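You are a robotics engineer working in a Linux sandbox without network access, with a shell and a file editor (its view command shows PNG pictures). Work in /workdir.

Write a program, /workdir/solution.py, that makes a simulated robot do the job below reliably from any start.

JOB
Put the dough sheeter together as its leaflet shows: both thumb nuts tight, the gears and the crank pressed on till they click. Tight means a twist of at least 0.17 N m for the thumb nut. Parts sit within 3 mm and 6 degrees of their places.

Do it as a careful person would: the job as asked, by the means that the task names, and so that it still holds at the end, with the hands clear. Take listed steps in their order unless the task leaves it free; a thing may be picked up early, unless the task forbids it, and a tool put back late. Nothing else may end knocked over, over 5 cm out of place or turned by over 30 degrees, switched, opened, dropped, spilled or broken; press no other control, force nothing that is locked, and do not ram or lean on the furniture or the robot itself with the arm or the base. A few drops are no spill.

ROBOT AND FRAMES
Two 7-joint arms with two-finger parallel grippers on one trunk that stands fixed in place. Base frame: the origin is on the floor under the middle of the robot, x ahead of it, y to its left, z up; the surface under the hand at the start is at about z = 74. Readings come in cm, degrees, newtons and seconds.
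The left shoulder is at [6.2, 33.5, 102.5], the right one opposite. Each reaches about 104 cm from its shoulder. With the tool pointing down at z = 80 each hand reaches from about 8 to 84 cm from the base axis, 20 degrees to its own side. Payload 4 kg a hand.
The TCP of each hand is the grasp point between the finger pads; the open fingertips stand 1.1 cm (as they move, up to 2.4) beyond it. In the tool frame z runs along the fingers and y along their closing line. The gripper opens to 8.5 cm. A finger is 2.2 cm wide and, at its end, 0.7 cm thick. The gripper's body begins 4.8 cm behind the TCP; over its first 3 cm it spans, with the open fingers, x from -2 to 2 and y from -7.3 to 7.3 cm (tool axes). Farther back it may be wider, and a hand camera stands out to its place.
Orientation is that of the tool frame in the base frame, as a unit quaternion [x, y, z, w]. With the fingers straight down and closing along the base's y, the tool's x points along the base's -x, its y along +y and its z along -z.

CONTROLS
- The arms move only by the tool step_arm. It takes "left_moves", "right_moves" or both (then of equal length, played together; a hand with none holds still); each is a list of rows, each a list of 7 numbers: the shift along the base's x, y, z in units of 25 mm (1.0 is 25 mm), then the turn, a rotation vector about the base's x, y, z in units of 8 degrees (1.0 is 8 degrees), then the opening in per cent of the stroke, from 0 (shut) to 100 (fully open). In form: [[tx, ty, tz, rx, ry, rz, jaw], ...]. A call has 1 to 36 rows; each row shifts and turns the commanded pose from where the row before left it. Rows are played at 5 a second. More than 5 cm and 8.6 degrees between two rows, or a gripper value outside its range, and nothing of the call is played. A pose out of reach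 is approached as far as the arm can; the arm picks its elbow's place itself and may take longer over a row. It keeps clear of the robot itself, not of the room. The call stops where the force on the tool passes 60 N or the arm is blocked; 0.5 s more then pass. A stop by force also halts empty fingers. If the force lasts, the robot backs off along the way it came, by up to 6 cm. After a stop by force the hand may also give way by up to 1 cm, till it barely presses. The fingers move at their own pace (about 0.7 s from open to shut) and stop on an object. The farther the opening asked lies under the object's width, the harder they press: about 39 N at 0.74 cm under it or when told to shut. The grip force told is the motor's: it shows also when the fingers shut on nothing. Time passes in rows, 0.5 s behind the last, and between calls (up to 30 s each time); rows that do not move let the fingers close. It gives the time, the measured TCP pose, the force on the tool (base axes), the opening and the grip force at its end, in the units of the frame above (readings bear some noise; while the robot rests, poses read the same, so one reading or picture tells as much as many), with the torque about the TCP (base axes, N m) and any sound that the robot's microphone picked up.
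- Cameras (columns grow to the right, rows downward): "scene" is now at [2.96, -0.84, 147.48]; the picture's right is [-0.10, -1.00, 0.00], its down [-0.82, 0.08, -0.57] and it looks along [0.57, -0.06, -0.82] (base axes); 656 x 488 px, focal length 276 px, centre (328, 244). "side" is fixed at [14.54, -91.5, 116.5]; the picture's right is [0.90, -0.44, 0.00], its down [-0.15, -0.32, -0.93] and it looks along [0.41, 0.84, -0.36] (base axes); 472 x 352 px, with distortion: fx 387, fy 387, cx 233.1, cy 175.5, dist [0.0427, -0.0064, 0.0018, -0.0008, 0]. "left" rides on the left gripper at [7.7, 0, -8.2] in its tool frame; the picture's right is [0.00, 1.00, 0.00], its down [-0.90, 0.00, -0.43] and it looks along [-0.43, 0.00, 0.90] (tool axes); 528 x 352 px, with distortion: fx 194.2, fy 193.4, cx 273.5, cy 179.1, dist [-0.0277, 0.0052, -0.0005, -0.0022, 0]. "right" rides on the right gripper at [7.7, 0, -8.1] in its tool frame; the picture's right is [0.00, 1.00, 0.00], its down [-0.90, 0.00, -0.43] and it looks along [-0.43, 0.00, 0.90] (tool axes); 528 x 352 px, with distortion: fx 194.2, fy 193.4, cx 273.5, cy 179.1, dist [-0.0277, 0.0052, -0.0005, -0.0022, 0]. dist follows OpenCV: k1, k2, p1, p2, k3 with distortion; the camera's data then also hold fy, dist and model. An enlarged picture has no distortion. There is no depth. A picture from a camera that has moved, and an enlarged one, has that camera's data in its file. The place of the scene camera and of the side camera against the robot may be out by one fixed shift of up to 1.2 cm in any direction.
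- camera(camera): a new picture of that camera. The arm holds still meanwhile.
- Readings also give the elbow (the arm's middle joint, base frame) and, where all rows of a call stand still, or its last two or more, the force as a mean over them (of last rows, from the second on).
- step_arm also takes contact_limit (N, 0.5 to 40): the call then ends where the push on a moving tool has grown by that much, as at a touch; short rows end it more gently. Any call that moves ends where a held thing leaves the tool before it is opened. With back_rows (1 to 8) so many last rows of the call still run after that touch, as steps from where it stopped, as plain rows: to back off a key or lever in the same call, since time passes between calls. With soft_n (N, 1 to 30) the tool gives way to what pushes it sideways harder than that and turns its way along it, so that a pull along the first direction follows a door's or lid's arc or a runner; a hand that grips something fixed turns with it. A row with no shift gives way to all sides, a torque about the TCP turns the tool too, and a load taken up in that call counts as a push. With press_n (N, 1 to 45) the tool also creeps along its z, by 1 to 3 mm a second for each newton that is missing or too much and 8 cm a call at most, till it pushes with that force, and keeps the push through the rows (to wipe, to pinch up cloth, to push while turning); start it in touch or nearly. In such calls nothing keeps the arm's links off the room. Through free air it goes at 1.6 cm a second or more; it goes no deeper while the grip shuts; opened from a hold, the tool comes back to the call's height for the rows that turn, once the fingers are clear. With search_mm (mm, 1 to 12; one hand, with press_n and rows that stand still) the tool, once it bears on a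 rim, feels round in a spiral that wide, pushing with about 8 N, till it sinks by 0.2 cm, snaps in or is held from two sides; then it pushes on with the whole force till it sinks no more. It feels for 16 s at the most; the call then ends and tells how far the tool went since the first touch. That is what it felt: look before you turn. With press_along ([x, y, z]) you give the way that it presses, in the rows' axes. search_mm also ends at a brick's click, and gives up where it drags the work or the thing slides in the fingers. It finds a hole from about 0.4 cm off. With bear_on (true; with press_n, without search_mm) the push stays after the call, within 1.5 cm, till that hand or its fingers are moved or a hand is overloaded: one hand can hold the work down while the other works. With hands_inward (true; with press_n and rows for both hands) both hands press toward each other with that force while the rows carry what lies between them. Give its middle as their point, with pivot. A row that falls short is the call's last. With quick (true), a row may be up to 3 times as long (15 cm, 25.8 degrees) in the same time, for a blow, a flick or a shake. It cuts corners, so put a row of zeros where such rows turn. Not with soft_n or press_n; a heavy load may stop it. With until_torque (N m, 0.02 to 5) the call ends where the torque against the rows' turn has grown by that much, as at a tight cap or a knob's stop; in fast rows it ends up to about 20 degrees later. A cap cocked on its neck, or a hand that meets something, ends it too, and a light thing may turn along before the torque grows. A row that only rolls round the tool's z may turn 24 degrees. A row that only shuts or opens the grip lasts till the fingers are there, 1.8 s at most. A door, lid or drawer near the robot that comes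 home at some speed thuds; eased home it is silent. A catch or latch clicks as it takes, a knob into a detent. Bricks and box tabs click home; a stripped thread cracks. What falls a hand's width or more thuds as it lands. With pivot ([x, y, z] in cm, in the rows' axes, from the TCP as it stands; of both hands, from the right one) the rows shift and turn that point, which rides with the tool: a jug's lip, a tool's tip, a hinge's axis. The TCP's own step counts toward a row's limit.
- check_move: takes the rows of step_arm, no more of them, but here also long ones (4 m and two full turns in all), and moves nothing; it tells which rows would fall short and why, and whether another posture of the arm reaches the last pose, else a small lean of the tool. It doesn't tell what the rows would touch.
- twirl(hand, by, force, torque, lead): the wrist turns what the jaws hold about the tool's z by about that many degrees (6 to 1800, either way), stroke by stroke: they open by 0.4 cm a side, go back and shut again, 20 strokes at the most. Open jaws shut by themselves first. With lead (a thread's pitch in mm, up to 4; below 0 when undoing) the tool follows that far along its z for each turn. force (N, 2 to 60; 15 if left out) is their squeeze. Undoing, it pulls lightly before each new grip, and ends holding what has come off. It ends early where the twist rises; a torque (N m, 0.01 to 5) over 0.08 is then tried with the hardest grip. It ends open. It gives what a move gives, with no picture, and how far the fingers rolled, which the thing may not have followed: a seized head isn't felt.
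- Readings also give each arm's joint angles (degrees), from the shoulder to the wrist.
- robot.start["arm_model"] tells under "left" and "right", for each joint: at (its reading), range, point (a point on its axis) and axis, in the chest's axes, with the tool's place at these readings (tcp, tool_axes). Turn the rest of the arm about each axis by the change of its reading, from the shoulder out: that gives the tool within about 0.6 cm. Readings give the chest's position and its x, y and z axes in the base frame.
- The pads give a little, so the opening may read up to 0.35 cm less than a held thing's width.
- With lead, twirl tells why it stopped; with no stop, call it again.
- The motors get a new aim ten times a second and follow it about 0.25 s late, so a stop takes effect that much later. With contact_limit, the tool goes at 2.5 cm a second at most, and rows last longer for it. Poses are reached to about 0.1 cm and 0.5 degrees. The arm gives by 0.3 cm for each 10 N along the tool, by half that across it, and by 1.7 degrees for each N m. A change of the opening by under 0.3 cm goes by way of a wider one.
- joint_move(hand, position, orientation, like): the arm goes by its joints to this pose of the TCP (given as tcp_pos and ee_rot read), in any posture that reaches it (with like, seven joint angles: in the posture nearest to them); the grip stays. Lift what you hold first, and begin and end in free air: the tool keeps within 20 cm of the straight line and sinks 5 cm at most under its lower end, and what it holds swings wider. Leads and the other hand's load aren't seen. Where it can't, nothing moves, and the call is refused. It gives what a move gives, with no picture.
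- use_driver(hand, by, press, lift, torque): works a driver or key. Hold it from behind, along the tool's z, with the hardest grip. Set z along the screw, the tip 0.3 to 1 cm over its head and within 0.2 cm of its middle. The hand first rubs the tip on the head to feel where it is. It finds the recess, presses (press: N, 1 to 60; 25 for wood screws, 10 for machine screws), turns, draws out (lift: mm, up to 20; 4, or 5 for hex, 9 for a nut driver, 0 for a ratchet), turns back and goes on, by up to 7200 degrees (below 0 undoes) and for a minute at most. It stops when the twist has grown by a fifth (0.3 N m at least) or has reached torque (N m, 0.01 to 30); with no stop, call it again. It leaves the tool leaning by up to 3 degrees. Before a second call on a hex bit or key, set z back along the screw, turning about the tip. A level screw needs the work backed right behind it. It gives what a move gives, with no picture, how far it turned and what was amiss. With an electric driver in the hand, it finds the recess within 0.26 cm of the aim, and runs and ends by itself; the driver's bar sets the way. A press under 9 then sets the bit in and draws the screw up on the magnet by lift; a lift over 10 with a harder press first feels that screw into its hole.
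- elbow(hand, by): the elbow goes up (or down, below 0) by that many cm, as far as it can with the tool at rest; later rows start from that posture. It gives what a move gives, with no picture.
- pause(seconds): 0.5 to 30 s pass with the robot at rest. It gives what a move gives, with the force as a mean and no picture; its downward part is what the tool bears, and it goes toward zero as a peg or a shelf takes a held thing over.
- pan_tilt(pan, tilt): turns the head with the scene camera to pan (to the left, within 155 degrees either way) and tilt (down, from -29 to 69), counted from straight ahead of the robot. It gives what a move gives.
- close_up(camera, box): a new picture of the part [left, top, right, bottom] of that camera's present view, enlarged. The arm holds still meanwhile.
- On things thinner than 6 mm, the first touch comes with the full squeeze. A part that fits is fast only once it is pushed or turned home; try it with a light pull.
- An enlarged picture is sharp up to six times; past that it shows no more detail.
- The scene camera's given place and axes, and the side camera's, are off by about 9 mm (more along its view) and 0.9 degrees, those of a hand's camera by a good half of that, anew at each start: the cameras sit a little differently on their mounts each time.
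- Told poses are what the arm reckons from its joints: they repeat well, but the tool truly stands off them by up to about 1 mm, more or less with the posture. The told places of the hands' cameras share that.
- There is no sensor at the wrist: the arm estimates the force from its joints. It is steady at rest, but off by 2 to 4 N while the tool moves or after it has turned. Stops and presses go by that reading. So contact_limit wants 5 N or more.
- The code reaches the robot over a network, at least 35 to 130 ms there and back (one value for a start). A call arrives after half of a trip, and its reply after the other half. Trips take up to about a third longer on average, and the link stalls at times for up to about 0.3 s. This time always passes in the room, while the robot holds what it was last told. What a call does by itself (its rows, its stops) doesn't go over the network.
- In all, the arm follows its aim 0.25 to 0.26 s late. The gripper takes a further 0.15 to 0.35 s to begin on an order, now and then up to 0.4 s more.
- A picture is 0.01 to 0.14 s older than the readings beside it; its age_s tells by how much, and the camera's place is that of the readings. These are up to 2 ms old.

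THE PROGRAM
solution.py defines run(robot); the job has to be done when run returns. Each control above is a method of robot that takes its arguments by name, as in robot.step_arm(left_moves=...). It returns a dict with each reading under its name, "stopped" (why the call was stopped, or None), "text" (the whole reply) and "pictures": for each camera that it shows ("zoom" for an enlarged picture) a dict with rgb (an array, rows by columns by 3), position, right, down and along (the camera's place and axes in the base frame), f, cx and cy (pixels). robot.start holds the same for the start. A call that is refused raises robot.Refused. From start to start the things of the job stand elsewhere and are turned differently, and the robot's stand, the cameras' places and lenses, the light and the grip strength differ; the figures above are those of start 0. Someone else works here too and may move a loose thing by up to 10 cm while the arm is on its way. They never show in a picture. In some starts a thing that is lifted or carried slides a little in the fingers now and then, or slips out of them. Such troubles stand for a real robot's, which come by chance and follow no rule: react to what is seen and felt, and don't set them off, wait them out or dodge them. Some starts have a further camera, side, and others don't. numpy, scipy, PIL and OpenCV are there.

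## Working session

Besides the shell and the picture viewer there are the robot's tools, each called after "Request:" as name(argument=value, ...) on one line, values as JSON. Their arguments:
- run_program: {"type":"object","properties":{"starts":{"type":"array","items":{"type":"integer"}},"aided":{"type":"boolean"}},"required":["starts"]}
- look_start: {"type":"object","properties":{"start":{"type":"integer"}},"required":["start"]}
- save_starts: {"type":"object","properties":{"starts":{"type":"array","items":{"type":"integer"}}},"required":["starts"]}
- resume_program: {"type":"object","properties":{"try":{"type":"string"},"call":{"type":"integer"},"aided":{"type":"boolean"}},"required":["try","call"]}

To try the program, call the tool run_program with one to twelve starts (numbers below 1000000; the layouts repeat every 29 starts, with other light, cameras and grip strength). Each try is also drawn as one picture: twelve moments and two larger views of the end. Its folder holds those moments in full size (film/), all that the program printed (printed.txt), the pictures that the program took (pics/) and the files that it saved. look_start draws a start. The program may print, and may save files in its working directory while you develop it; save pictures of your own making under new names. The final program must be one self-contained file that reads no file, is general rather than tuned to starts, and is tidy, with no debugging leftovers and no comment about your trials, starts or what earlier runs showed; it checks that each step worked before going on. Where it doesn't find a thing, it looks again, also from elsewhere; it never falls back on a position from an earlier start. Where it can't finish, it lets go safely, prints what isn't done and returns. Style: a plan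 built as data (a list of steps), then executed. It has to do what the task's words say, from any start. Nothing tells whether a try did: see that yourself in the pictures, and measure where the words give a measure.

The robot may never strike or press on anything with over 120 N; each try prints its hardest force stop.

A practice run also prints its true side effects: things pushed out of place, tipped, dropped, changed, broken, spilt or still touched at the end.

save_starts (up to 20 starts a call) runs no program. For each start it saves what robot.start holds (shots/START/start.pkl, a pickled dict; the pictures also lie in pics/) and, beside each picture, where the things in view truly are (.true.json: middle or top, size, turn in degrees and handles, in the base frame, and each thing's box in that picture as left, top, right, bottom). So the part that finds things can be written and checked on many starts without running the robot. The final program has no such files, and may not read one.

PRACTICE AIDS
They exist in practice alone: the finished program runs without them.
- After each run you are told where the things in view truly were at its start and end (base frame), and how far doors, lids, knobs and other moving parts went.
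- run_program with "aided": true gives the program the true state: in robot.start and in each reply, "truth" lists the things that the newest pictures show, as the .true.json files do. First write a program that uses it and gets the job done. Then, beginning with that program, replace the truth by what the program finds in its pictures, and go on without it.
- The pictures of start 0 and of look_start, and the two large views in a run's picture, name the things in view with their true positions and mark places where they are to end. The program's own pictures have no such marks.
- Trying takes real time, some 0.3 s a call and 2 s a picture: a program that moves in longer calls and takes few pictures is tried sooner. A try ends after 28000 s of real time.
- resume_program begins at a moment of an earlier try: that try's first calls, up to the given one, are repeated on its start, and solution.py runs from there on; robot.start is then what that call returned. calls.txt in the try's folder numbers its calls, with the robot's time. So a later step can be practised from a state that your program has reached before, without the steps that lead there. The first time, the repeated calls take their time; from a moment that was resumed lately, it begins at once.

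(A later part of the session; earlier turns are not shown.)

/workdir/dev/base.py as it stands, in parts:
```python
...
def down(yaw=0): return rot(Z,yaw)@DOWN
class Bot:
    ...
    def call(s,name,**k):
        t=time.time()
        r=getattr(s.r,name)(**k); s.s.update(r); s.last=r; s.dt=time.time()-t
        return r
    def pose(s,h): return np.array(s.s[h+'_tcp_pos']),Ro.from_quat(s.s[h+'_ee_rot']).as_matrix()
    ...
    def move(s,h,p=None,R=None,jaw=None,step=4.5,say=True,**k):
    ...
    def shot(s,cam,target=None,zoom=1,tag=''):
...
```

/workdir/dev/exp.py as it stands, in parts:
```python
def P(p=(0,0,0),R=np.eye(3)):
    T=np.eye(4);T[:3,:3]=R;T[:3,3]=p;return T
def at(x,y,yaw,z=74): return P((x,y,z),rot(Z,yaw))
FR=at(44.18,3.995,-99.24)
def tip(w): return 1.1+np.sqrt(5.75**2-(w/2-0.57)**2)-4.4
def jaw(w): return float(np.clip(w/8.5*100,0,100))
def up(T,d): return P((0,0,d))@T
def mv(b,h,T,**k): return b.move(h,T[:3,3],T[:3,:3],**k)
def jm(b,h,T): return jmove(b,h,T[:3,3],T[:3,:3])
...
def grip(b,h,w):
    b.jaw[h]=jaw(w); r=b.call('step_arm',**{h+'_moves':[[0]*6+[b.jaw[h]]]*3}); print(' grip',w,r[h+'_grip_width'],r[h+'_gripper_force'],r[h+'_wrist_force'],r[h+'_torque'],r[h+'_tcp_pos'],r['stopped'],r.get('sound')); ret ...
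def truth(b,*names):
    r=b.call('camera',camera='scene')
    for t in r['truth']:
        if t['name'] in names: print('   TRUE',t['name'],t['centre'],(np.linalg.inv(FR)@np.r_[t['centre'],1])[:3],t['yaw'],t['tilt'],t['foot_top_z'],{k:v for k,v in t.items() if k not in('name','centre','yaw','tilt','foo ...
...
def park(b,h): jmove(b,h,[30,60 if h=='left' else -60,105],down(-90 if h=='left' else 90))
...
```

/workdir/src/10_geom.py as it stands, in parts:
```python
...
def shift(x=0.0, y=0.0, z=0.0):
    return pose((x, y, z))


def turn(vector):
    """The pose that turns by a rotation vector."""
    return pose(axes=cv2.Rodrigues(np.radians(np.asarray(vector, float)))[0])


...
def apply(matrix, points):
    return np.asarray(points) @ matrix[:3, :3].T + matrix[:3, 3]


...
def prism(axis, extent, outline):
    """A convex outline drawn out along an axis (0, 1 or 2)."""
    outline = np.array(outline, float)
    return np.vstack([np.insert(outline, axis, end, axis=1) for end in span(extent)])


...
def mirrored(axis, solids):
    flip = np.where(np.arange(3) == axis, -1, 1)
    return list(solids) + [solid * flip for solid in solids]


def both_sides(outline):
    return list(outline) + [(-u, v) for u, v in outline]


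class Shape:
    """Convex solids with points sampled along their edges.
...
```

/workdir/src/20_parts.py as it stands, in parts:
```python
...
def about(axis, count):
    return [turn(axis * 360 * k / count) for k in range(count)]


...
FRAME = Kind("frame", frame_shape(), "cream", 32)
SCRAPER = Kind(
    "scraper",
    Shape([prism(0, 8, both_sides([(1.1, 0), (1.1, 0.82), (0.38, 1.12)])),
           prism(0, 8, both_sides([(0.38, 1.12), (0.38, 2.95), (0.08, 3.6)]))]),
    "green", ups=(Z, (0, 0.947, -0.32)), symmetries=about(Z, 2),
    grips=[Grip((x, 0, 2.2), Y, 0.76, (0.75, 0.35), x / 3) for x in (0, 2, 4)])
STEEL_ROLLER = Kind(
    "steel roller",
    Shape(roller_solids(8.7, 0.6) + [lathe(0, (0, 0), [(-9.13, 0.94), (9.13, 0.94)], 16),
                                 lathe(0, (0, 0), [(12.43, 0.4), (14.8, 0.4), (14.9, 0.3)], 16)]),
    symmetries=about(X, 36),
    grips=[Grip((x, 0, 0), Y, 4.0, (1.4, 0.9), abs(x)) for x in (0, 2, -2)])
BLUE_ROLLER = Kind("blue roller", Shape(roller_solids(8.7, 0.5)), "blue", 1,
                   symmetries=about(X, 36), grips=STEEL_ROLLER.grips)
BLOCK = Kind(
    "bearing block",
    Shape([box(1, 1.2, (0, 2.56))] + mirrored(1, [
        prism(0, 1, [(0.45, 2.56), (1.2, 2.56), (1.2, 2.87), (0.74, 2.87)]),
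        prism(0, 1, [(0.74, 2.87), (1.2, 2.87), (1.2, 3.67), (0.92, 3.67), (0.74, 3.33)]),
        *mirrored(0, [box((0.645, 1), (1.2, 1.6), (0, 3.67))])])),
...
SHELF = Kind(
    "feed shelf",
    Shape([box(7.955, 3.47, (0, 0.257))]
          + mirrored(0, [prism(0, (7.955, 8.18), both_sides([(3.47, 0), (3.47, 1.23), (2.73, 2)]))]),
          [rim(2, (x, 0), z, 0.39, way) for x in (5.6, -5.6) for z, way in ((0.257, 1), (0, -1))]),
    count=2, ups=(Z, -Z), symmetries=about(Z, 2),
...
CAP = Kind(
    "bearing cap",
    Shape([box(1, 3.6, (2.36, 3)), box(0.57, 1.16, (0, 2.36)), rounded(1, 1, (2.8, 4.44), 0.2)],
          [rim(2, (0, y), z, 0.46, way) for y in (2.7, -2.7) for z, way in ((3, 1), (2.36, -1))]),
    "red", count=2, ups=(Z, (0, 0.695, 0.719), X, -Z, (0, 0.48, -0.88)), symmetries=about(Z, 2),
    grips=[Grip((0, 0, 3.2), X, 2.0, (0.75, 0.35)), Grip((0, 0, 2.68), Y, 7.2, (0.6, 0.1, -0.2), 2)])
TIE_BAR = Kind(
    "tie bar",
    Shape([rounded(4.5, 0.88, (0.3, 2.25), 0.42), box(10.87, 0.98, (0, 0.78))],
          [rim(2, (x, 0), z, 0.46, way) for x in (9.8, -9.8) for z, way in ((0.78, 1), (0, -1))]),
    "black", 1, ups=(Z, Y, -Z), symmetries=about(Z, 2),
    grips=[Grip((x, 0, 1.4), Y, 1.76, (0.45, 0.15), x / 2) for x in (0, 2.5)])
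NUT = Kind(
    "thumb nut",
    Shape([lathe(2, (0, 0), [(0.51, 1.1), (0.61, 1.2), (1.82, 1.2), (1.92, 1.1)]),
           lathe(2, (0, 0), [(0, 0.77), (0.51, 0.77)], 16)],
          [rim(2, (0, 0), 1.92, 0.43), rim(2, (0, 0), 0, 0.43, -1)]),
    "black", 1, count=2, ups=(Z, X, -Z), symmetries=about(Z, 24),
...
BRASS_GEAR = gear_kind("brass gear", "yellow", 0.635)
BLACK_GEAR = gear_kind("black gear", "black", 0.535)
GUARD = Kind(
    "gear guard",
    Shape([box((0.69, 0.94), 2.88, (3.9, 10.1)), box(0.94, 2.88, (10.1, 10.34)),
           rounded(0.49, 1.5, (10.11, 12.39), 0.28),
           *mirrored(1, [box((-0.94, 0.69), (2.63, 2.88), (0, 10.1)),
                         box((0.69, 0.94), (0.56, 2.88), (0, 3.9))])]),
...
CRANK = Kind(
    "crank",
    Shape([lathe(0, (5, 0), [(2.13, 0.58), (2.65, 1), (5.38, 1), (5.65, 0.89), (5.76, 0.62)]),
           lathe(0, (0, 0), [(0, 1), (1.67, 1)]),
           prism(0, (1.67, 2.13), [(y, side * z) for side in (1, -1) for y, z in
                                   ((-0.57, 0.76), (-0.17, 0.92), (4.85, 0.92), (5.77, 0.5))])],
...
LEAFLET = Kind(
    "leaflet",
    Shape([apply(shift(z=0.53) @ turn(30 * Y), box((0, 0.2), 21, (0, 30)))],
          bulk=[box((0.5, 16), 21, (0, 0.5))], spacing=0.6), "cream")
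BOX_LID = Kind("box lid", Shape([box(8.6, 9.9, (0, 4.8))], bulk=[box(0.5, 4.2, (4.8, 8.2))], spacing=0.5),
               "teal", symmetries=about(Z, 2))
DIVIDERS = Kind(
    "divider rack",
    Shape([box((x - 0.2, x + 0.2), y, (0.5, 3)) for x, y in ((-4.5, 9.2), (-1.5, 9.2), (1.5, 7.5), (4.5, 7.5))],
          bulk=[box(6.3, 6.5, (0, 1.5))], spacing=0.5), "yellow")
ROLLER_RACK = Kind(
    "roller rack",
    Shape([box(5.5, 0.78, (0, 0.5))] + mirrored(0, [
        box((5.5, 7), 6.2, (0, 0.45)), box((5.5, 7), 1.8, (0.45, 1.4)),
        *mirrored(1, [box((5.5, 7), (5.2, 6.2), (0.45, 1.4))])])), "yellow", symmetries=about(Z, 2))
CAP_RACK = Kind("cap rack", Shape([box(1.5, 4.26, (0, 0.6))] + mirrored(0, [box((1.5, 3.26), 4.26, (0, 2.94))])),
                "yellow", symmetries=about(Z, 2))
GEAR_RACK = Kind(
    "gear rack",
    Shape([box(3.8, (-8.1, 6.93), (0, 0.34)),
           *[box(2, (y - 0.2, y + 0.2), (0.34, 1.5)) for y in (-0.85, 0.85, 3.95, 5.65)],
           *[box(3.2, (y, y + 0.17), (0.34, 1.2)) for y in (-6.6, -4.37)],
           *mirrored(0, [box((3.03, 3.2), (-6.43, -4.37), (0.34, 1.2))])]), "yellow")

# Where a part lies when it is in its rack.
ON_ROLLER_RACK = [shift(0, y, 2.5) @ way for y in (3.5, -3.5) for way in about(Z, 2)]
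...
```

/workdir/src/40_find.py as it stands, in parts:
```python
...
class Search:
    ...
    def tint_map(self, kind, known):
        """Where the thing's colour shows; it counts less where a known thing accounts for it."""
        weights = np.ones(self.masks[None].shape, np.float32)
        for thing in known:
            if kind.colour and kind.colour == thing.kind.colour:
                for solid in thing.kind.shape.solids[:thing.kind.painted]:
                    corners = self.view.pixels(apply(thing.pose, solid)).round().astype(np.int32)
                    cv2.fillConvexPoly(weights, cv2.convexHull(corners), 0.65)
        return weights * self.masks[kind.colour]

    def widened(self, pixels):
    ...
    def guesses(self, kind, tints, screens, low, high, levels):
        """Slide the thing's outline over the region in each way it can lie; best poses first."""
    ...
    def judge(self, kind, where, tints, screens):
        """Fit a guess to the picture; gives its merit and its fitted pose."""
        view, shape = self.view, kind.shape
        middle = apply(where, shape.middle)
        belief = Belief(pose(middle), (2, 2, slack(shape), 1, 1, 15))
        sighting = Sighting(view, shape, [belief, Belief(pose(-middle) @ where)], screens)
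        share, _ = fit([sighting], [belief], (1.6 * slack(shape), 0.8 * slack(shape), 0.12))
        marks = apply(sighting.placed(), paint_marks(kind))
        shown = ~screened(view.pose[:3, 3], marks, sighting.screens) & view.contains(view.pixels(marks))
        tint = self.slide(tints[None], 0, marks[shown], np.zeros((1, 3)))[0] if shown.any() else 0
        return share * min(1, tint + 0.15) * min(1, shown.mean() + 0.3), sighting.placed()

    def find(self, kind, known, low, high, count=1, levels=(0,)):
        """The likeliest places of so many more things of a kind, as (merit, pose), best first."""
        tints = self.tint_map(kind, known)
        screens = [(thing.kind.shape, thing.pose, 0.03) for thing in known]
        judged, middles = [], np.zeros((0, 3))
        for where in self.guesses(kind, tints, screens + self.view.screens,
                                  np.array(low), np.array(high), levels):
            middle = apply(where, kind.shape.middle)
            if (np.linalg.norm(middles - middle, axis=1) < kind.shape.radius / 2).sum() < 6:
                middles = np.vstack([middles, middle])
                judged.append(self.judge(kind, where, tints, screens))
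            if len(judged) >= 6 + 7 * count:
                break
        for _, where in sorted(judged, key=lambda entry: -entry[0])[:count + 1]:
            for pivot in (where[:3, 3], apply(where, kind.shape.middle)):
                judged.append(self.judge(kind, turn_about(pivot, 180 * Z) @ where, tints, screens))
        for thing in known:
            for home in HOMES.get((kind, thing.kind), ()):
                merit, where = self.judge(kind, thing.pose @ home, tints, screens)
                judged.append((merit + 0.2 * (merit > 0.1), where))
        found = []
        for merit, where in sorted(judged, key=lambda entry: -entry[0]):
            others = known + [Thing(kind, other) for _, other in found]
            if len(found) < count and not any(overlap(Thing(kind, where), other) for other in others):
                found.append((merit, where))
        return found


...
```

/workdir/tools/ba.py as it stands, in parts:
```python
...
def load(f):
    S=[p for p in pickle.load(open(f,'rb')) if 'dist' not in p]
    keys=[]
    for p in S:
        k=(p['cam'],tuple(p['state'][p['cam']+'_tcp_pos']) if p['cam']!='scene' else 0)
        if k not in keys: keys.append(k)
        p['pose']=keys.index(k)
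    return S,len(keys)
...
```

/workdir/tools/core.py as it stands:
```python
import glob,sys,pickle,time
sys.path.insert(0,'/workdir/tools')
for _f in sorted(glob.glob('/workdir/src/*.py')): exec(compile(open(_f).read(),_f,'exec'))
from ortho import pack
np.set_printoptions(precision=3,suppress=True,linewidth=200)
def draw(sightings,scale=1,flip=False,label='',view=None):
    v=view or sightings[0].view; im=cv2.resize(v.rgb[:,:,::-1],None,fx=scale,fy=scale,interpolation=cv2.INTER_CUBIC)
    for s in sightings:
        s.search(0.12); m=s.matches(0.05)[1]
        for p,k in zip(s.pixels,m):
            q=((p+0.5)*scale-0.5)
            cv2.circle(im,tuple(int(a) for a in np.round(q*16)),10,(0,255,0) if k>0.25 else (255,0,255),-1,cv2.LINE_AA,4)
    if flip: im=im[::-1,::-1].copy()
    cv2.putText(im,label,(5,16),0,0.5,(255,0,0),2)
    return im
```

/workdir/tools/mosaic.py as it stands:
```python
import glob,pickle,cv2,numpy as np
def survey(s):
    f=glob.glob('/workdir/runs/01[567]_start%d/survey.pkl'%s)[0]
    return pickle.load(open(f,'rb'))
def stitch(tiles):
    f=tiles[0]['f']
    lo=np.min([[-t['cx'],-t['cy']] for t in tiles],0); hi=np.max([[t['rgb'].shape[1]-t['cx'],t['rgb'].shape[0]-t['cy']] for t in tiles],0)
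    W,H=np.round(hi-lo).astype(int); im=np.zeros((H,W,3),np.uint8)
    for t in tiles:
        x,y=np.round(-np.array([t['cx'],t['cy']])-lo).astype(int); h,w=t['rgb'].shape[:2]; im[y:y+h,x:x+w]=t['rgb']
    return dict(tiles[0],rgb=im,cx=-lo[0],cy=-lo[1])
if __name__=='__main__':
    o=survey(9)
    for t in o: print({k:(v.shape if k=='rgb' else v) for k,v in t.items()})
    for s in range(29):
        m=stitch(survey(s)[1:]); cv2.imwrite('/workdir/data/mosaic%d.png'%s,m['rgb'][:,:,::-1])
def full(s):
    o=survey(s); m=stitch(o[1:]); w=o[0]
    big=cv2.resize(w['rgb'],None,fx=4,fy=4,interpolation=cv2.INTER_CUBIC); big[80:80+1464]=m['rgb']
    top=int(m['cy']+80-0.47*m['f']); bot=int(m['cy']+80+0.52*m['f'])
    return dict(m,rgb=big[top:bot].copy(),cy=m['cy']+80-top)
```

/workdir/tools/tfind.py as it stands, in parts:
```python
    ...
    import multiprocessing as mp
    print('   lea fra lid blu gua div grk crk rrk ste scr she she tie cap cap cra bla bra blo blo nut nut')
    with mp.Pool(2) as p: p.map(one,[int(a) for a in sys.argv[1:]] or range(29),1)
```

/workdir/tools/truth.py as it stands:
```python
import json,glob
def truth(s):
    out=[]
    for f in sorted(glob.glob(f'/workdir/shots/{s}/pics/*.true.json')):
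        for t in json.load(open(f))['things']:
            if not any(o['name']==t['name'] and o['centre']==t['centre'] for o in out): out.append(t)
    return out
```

View /workdir/view/a.png

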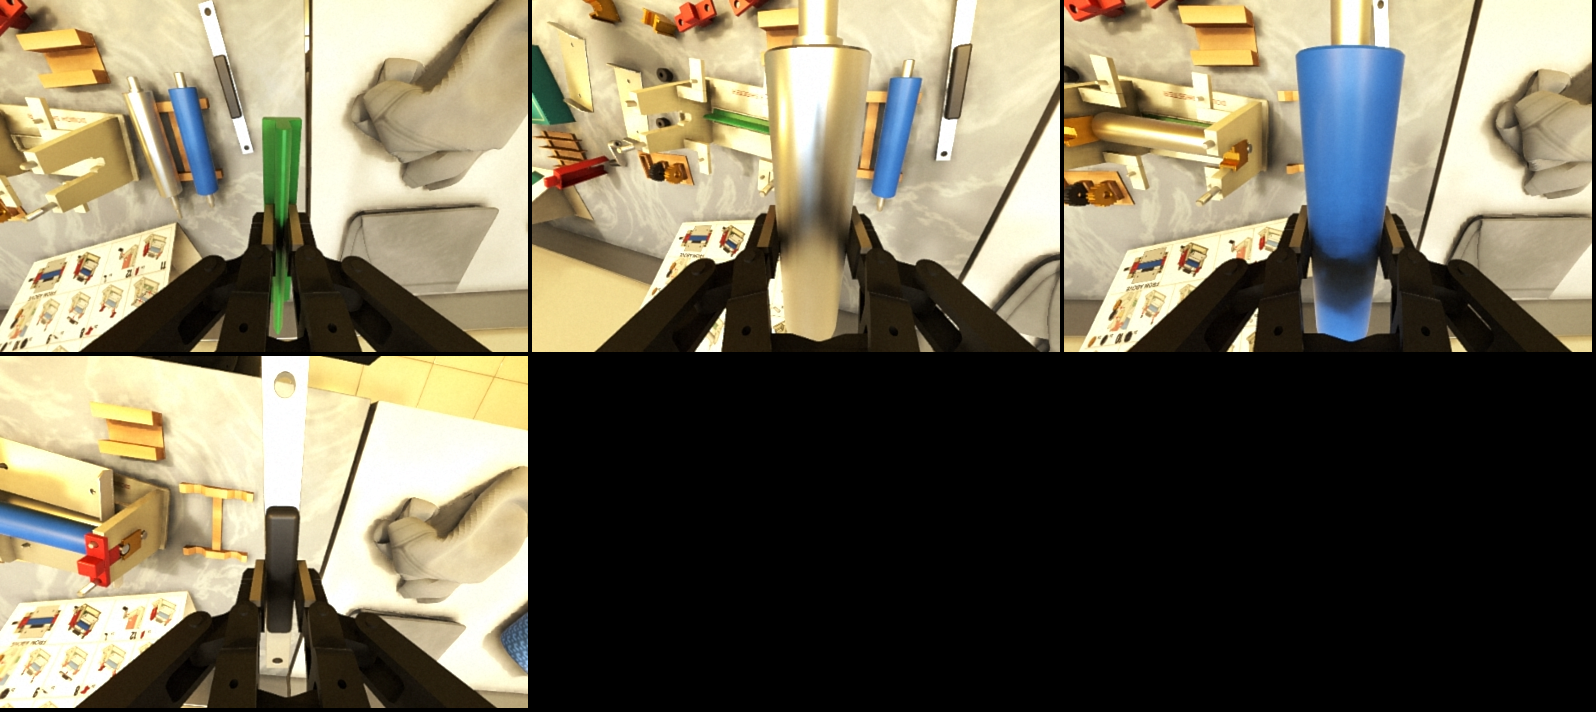

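```bash
cd /workdir && python3 - <<'EOF'
p='/workdir/src/20_parts.py'; s=open(p).read()
a=s.index('    Shape([box(5.5, 0.78'); b=s.index('CAP_RACK = ')
s=s[:a]+'''    Shape([box(5.5, 0.78, (0, 0.5))] + mirrored(0, [
        prism(0, (5.5, 7), both_sides([(3.4, 0), (1.75, 1.4)])),
        *mirrored(1, [prism(0, (5.5, 7), [(3.6, 0), (6.2, 0), (6.2, 1.4), (5.25, 1.4)])])])),
    "yellow", symmetries=about(Z, 2))
'''+s[b:]
s=s[:s.index('# Where a part lies')]+'''# Where one thing lies from another while the parts are in their racks.
IN_GEAR_RACK = [shift(0.1, y, 2.52) @ turn(90 * Z) for y in (0, 4.8)]
HOMES = {(BLACK_GEAR, GEAR_RACK): IN_GEAR_RACK, (BRASS_GEAR, GEAR_RACK): IN_GEAR_RACK,
         (STEEL_ROLLER, BLUE_ROLLER): [shift(y=y) @ way for y in (7, -7) for way in about(Z, 2)],
         (ROLLER_RACK, BLUE_ROLLER): [shift(0, y, -2.5) for y in (3.5, -3.5)]}

# In the order in which they are looked for: what is found explains its part of the picture.
KINDS = [LEAFLET, FRAME, BOX_LID, BLUE_ROLLER, STEEL_ROLLER, GUARD, DIVIDERS, GEAR_RACK, CAP_RACK,
         ROLLER_RACK, SCRAPER, SHELF, TIE_BAR, CAP, CRANK, BLACK_GEAR, BRASS_GEAR, BLOCK, NUT]
'''
open(p,'w').write(s)
p='/workdir/src/40_find.py'; s=open(p).read()
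s=s.replace("if kind.colour and kind.colour == thing.kind.colour:","if kind.colour in (None, thing.kind.colour):").replace("0.65)\n        return weights","0.6)\n        return weights")
s=s.replace("share * min(1, tint + 0.15) *","share * min(1, tint + 0.15) ** 2 *")
a=s.index("        judged, middles = [], np"); b=s.index("            if len(judged) >= 6")
s=s[:a]+'''        judged, tried = [], []
        for where in self.guesses(kind, tints, screens + self.view.screens,
                                  np.array(low), np.array(high), levels):
            middle = apply(where, kind.shape.middle)
            alike = [up @ where[2, :3] > 0.99 for place, up in tried
                     if np.linalg.norm(place - middle) < 1 + kind.shape.radius / 2]
            if sum(alike) < 4:
                tried.append((middle, where[2, :3]))
                judged.append(self.judge(kind, where, tints, screens))
'''+s[b:]
s=s.replace("len(judged) >= 6 + 7 * count","len(judged) >= 6 + (3 + 3 * len(kind.ups)) * count")
open(p,'w').write(s)
p='/workdir/tools/tfind.py'; s=open(p).read()
s=s.replace("lea fra lid blu gua div grk crk rrk ste scr she","lea fra lid blu ste gua div grk crk rrk scr she")
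open(p,'w').write(s)
EOF
nohup python3 tools/tfind.py > /tmp/tfind.txt 2>&1 &
python3 - <<'EOF'
import pickle,numpy as np
np.set_printoptions(precision=2,suppress=True,linewidth=200)
s=pickle.load(open('/workdir/shots/9/start.pkl','rb'))
print([k for k in s])
for h in ('left','right'):
    for k,v in s['arm_model'][h].items(): print(h,k,np.array(v).round(2).tolist())
EOF
```

```text
['stopped', 'text', 'time', 'left_tcp_pos', 'left_ee_rot', 'left_wrist_force', 'left_torque', 'left_grip_width', 'left_gripper_force', 'left_joint angles', 'left_elbow', 'right_tcp_pos', 'right_ee_rot', 'right_wrist_force', 'right_torque', 'right_grip_width', 'right_gripper_force', 'right_joint angles', 'right_elbow', 'chest position', 'chest axes', 'head pan, tilt', 'pictures', 'arm_model']
left at [27.82, 25.72, -10.55, 79.72, 4.72, 74.96, 141.4]
left range [[-175.0, 175.0], [-126.0, 126.0], [-175.0, 175.0], [2.0, 145.0], [-175.0, 175.0], [-117.0, 117.0], [-175.0, 175.0]]
left point [[6.0, 33.0, -12.84], [6.25, 33.48, 0.0], [14.62, 29.78, 18.95], [22.31, 25.01, 37.96], [37.67, 11.96, 32.61], [45.66, 5.56, 29.86], [45.65, 5.55, 13.12]]
left axis [[0.0, 0.0, -1.0], [0.47, 0.88, 0.0], [0.38, -0.2, 0.9], [0.6, 0.79, -0.08], [0.76, -0.6, -0.26], [0.62, 0.78, 0.0], [0.0, -0.0, -1.0]]Traceback (most recent call last):
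  File "<stdin>", line 6, in <module>
numpy._core._exceptions._UFuncOutputCastingError: Cannot cast ufunc 'multiply' output from dtype('float64') to dtype('bool') with casting rule 'same_kind'
```

```bash
cd /workdir && python3 - <<'EOF'
import pickle,numpy as np
s=pickle.load(open('/workdir/shots/9/start.pkl','rb'))
print({k:v for k,v in s['arm_model']['left'].items() if k not in('at','range','point','axis')}); print(s['arm_model']['right']); print([k for k in s['arm_model']])
for n in range(0,29,4):
    s=pickle.load(open('/workdir/shots/%d/start.pkl'%n,'rb')); print(s['chest position'],s['chest axes'],s['left_tcp_pos'],s['right_tcp_pos'])
EOF
head -c 1500 runs/012_start9/calls.txt
```

```text
{'slides': [False, False, False, False, False, False, False], 'tcp': [45.66, 5.54, -1.09], 'tool_axes': [[-1.0, -0.0005, -0.0004], [-0.0005, 1.0, -0.0002], [0.0004, -0.0002, -1.0]]}
{'at': [-38.97, 33.71, -80.24, 84.63, 33.17, 89.1, 140.1], 'range': [[-175.0, 175.0], [-126.0, 126.0], [-175.0, 175.0], [2.0, 145.0], [-175.0, 175.0], [-117.0, 117.0], [-175.0, 175.0]], 'point': [[6.0, -33.0, -12.84], [5.66, -33.42, 0.0], [14.34, -41.26, 17.5], [23.08, -48.19, 35.35], [38.72, -34.4, 35.37], [46.83, -27.58, 35.2], [46.82, -27.57, 18.46]], 'axis': [[0.0, 0.0, 1.0], [0.629, 0.7774, 0.0], [-0.4314, 0.349, -0.8319], [-0.5308, 0.6474, 0.5469], [-0.7666, -0.6419, 0.0158], [-0.642, 0.7667, -0.0001], [-0.0001, 0.0001, 1.0]], 'slides': [False, False, False, False, False, False, False], 'tcp': [46.82, -27.57, 4.25], 'tool_axes': [[-1.0, -0.0006, -0.0001], [-0.0006, 1.0, -0.0001], [0.0001, -0.0001, -1.0]]}
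['left', 'right']
[0.01, -0.0, 102.48] [[1.0, 0.0004, 0.0], [-0.0004, 1.0, 0.0], [0.0, 0.0, 1.0]] [45.26, 8.12, 112.02] [52.85, -39.45, 104.99]
[0.01, -0.01, 102.47] [[1.0, 0.0, 0.0], [0.0, 1.0, 0.0], [0.0, 0.0, 1.0]] [53.78, 7.67, 104.09] [49.84, -37.91, 103.88]
[0.0, 0.01, 102.49] [[1.0, 0.0, 0.0], [0.0, 1.0, 0.0], [0.0, 0.0, 1.0]] [44.82, 9.91, 110.6] [47.99, -40.36, 101.7]
[0.0, 0.01, 102.49] [[1.0, 0.0, 0.0], [0.0, 1.0, 0.0], [0.0, 0.0, 1.0]] [43.81, 14.02, 108.43] [51.56, -17.17, 103.03]
[0.0, -0.0, 102.47] [[1.0, 0.0004, 0.0], [-0.0004, 1.0, 0.0], [0.0, 0.0, 1.0]] [45.53, 6.39, 107.8] [47.47, -26.5, 107.55]
[0.0, -0.01, 102.5] [[1.0, 0.0, 0.0], [0.0, 1.0, 0.0], [0.0, 0.0, 1.0]] [42.58, 17.35, 110.6] [50.24, -20.84, 105.82]
[-0.0, 0.0, 102.49] [[1.0, 0.0, 0.0], [0.0, 1.0, 0.0], [0.0, 0.0, 1.0]] [46.53, 27.98, 106.91] [44.29, -12.38, 104.35]
[-0.0, 0.01, 102.48] [[1.0, 0.0004, 0.0], [-0.0004, 1.0, 0.0], [0.0, 0.0, 1.0]] [44.22, 12.76, 108.74] [47.33, -26.67, 105.47]
1 9.9 s joint_move
2 25.9 s joint_move
3 27.3 s step_arm
4 28.7 s step_arm
5 30.3 s step_arm
6 31.4 s step_arm
7 33.0 s step_arm
8 33.1 s camera
9 33.2 s close_up
10 36.2 s joint_move
11 38.8 s step_arm
12 39.0 s camera
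13 41.7 s step_arm
14 41.8 s camera
15 43.4 s step_arm
16 46.2 s step_arm
17 49.8 s joint_move
18 51.4 s step_arm
19 52.7 s step_arm
20 54.5 s step_arm
21 55.7 s step_arm
22 57.3 s step_arm
23 57.4 s camera
24 57.5 s close_up
25 61.0 s joint_move
26 62.5 s step_arm
27 62.6 s camera
28 70.4 s step_arm
29 70.5 s camera
30 72.1 s step_arm
31 74.7 s step_arm
32 74.8 s camera
33 79.3 s joint_move
34 86.5 s joint_move
35 88.4 s step_arm
36 89.8 s step_arm
37 91.5 s step_arm
38 92.9 s step_arm
39 94.5 s step_arm
40 94.6 s camera
41 94.7 s close_up
42 109.9 s joint_move
43 111.3 s step_arm
44 111.4 s camera
45 117.3 s step_arm
46 117.3 s camera
47 118.9 s step_arm
48 120.9 s step_arm
49 124.6 s joint_move
50 126.0 s step_arm
51 127.4 s step_arm
52 129.2 s step_arm
53 130.3 s step_arm
54 131.9 s step_arm
55 132.0 s camera
56 132.1 s close_up
57 134.7 s joint_move
58 136.1 s step_arm
59 136.2 s camera
60 141.2 s step_arm
61 141.3 s camera
62 143.1 s step_arm
63 145.1 s step_arm
64 155.1 s joint_move
65 155.2 s camera
66 166.2 s joint_move
67 167.8 s step_arm
68 169.1 s step_arm
69 170.9 s step_arm
70 172.3 s step_arm
71 173.9 s step_arm
72 174.0 s camera
73 174.1 s close_up
74 189.0 s joint_move
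75 190.3 s step_arm
76 190.4 s camera
77 195.8 s step_arm
78 195.9 s camera
```

```bash
cd /workdir && cat dev/base.py dev/exp.py > solution.py && cat >> solution.py <<'EOF'
def run(robot):
    b=Bot(robot); t=time.time()
    for h in ('left','right'):
        p,R=b.pose(h); b.move(h,[p[0],p[1],112],say=False)
    park(b,'right'); h='left'
    truth(b,'sheeter frame')
    G=P((1.8,0,1.55+tip(2.92)),down(0)); T=FR@G
    jm(b,h,up(T,22)); mv(b,h,up(T,4),jaw=jaw(4.2),step=2,say=False); mv(b,h,T,step=.5,contact_limit=8); grip(b,h,0)
    mv(b,h,up(T,1.2),step=.3); r=b.call('pause',seconds=1); print(r['left_mean force'] if 'left_mean force' in r else r['left_wrist_force'],r['left_torque']); truth(b,'sheeter frame')
    b.shot(h); b.shot(h,T[:3,3],2); b.shot(h,T[:3,3],3)
    T=at(49.5,0,-135)@G; mv(b,h,up(T,1.2),step=.6); mv(b,h,T,step=.3); grip(b,h,4.2); mv(b,h,up(T,22),step=2,say=False); truth(b,'sheeter frame')
EOF
cat /tmp/tfind.txt
```

```text
   lea fra lid blu ste gua div grk crk rrk scr she she tie cap cap cra bla bra blo blo nut nut
 0 39  60  62  56  81  72  44  53  61  84  59  64  63  62  71  55  60  64  48  68  62  86  85   38s
 1 80  54  48  56  76  32  50  49  49  79  52  66  49  46  57  48  49  55  46  60  49  77  69   41s
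 3 85  46  64  55+ 75+ 69+ 51  46  62  78  62+ 68+ 58+ 55+ 59+ 36+ 54  60+ 45+ 59+ 54+ 80+ 76+  29s
 2 75  55  50  54  75  56  48  46  45  64  63  53  51  44  65  59  55  64  47  59  53  80  77   34s
```

Request:
run_program(starts=[9], aided=true)

```text
start 9: the program ran to its end; ended at 46 s after 19 calls; force stops 1, the hardest at 60 N; side effects: none; picture: runs/018_start9/film.png
truly, at the start (base frame, cm): sheeter frame middle [44.0, 2.8, 82.9], turned -99.0 degrees; roller scraper middle [47.1, 40.8, 75.8], turned -5.0 degrees; steel roller middle [47.5, 20.5, 76.5], turned -90.0 degrees; blue roller middle [46.3, 27.5, 76.5], turned -90.0 degrees; bearing block middle [28.5, -11.6, 75.8], turned -35.0 degrees; bearing cap middle [28.2, -3.7, 76.2], turned 15.0 degrees; feed shelf middle [42.4, -26.9, 75.0], turned -14.0 degrees; bearing block middle [25.6, -23.7, 75.8], turned 98.0 degrees; bearing cap middle [26.4, 6.3, 76.2], turned 25.0 degrees; feed shelf middle [34.9, -40.7, 75.0], turned 154.0 degrees; tie bar middle [37.4, 34.1, 75.1], turned -172.0 degrees; gear guard middle [58.3, -45.8, 80.2], turned -128.0 degrees; thumb nut middle [36.1, -14.3, 74.9], turned -25.0 degrees; thumb nut middle [45.2, -18.3, 74.9], turned -163.0 degrees; brass gear middle [56.6, -17.6, 76.5], turned -180.0 degrees; black gear middle [56.6, -22.4, 76.5], turned -180.0 degrees
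truly, at the end (base frame, cm): sheeter frame middle [44.5, 2.2, 82.9], turned -102.0 degrees; roller scraper middle [47.1, 40.8, 75.8], turned -5.0 degrees; steel roller middle [47.5, 20.5, 76.5], turned -90.0 degrees; blue roller middle [46.3, 27.5, 76.5], turned -90.0 degrees; bearing block middle [28.5, -11.6, 75.8], turned -35.0 degrees; bearing cap middle [28.2, -3.7, 76.2], turned 15.0 degrees; feed shelf middle [42.4, -26.9, 75.0], turned -14.0 degrees; bearing block middle [25.6, -23.7, 75.8], turned 98.0 degrees; bearing cap middle [26.4, 6.3, 76.2], turned 25.0 degrees; feed shelf middle [34.9, -40.7, 75.0], turned 154.0 degrees; tie bar middle [37.4, 34.1, 75.1], turned -172.0 degrees; gear guard middle [58.3, -45.8, 80.2], turned -128.0 degrees; thumb nut middle [36.1, -14.3, 74.9], turned -25.0 degrees; thumb nut middle [45.2, -18.3, 74.9], turned -163.0 degrees; brass gear middle [56.6, -17.6, 76.5], turned -180.0 degrees; black gear middle [56.6, -22.4, 76.5], turned -180.0 degrees
jmove right [ 0.   -0.05  0.07] [-48.579   7.89    0.     97.269   0.003  74.849 -41.414] [-49.8, 8.0, -1.2, 97.0, -0.1, 75.0, -41.3] None 12.2 dt 8.9
   TRUE sheeter frame [44.0, 2.8, 82.9] [1.208 0.014 8.9  ] -99.0 0 [74.0, 91.8] {}
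jmove left [ 0.039 -0.028  0.009] [  38.926   26.51     0.      80.613   -0.005   72.871 -119.686] [40.3, 26.6, 2.3, 80.4, -1.3, 73.1, -118.6] None 26.1 dt 11.0
move left [43.89  2.22 77.92] err [-0.001  0.002 -0.011] [-0.013 -0.162 -0.092] F [0.5, -0.6, 0.3] w 4.25 j [39.9, 43.1, 1.4, 97.4, -1.4, 39.4, -118.5]  t 30.9 dt 2.2
 grip 0 2.88 40.4 [0.7, -0.7, 0.4] [0.07, -0.13, 0.22] [43.89, 2.22, 77.92] None None
move left [43.9   2.22 77.93] err [ 0.009  0.002 -1.201] [ 0.161 -0.013 -0.005] F [6.5, -6.4, -22.4] w 2.88 j [40.0, 43.2, 1.5, 97.3, -1.5, 39.7, -118.5]  t 34.3 dt 2.6
[6.62, -6.38, -22.42] [0.15, -0.02, -0.12]
   TRUE sheeter frame [44.0, 2.8, 82.9] [1.208 0.014 8.9  ] -99.0 0 [74.0, 91.8] {}
shot 0 left  194.2 (352, 528, 3) dt 0.7
shot 1 left  378.5 (354, 528, 3) dt 0.7
shot 2 left  572.5 (354, 528, 3) dt 0.7
move left [45.65  0.79 80.08] err [-2.577  2.063  0.949] [-0.231 -0.346 23.651] F [0.0, -0.3, 0.3] w 0.0 j [38.2, 43.0, -1.3, 92.1, 1.5, 44.5, -108.9] stopped in row 5 (left hand): the held thing left the tool; the commanded pose is now the measured one t 37.8 dt 2.3
move left [48.05  0.68 79.32] err [-0.177  1.953  1.389] [-3.258 -1.722  5.205] F [-1.0, 1.8, -0.2] w 0.0 j [32.3, 44.5, -7.0, 91.5, 5.3, 40.9, -91.3] stopped in row 14 (left hand): the force on the tool passed its limit at 60 N (the readings are from after the stop); the commanded pose is now the measured one t 41.1 dt 4.4
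 grip 4.2 4.07 0.1 [-4.0, 12.1, 0.4] [-0.58, -0.21, 0.34] [47.97, 1.48, 78.99] None None
   TRUE sheeter frame [44.5, 2.2, 82.9] [1.72  0.604 8.9  ] -102.0 0 [74.0, 91.8] {}
```

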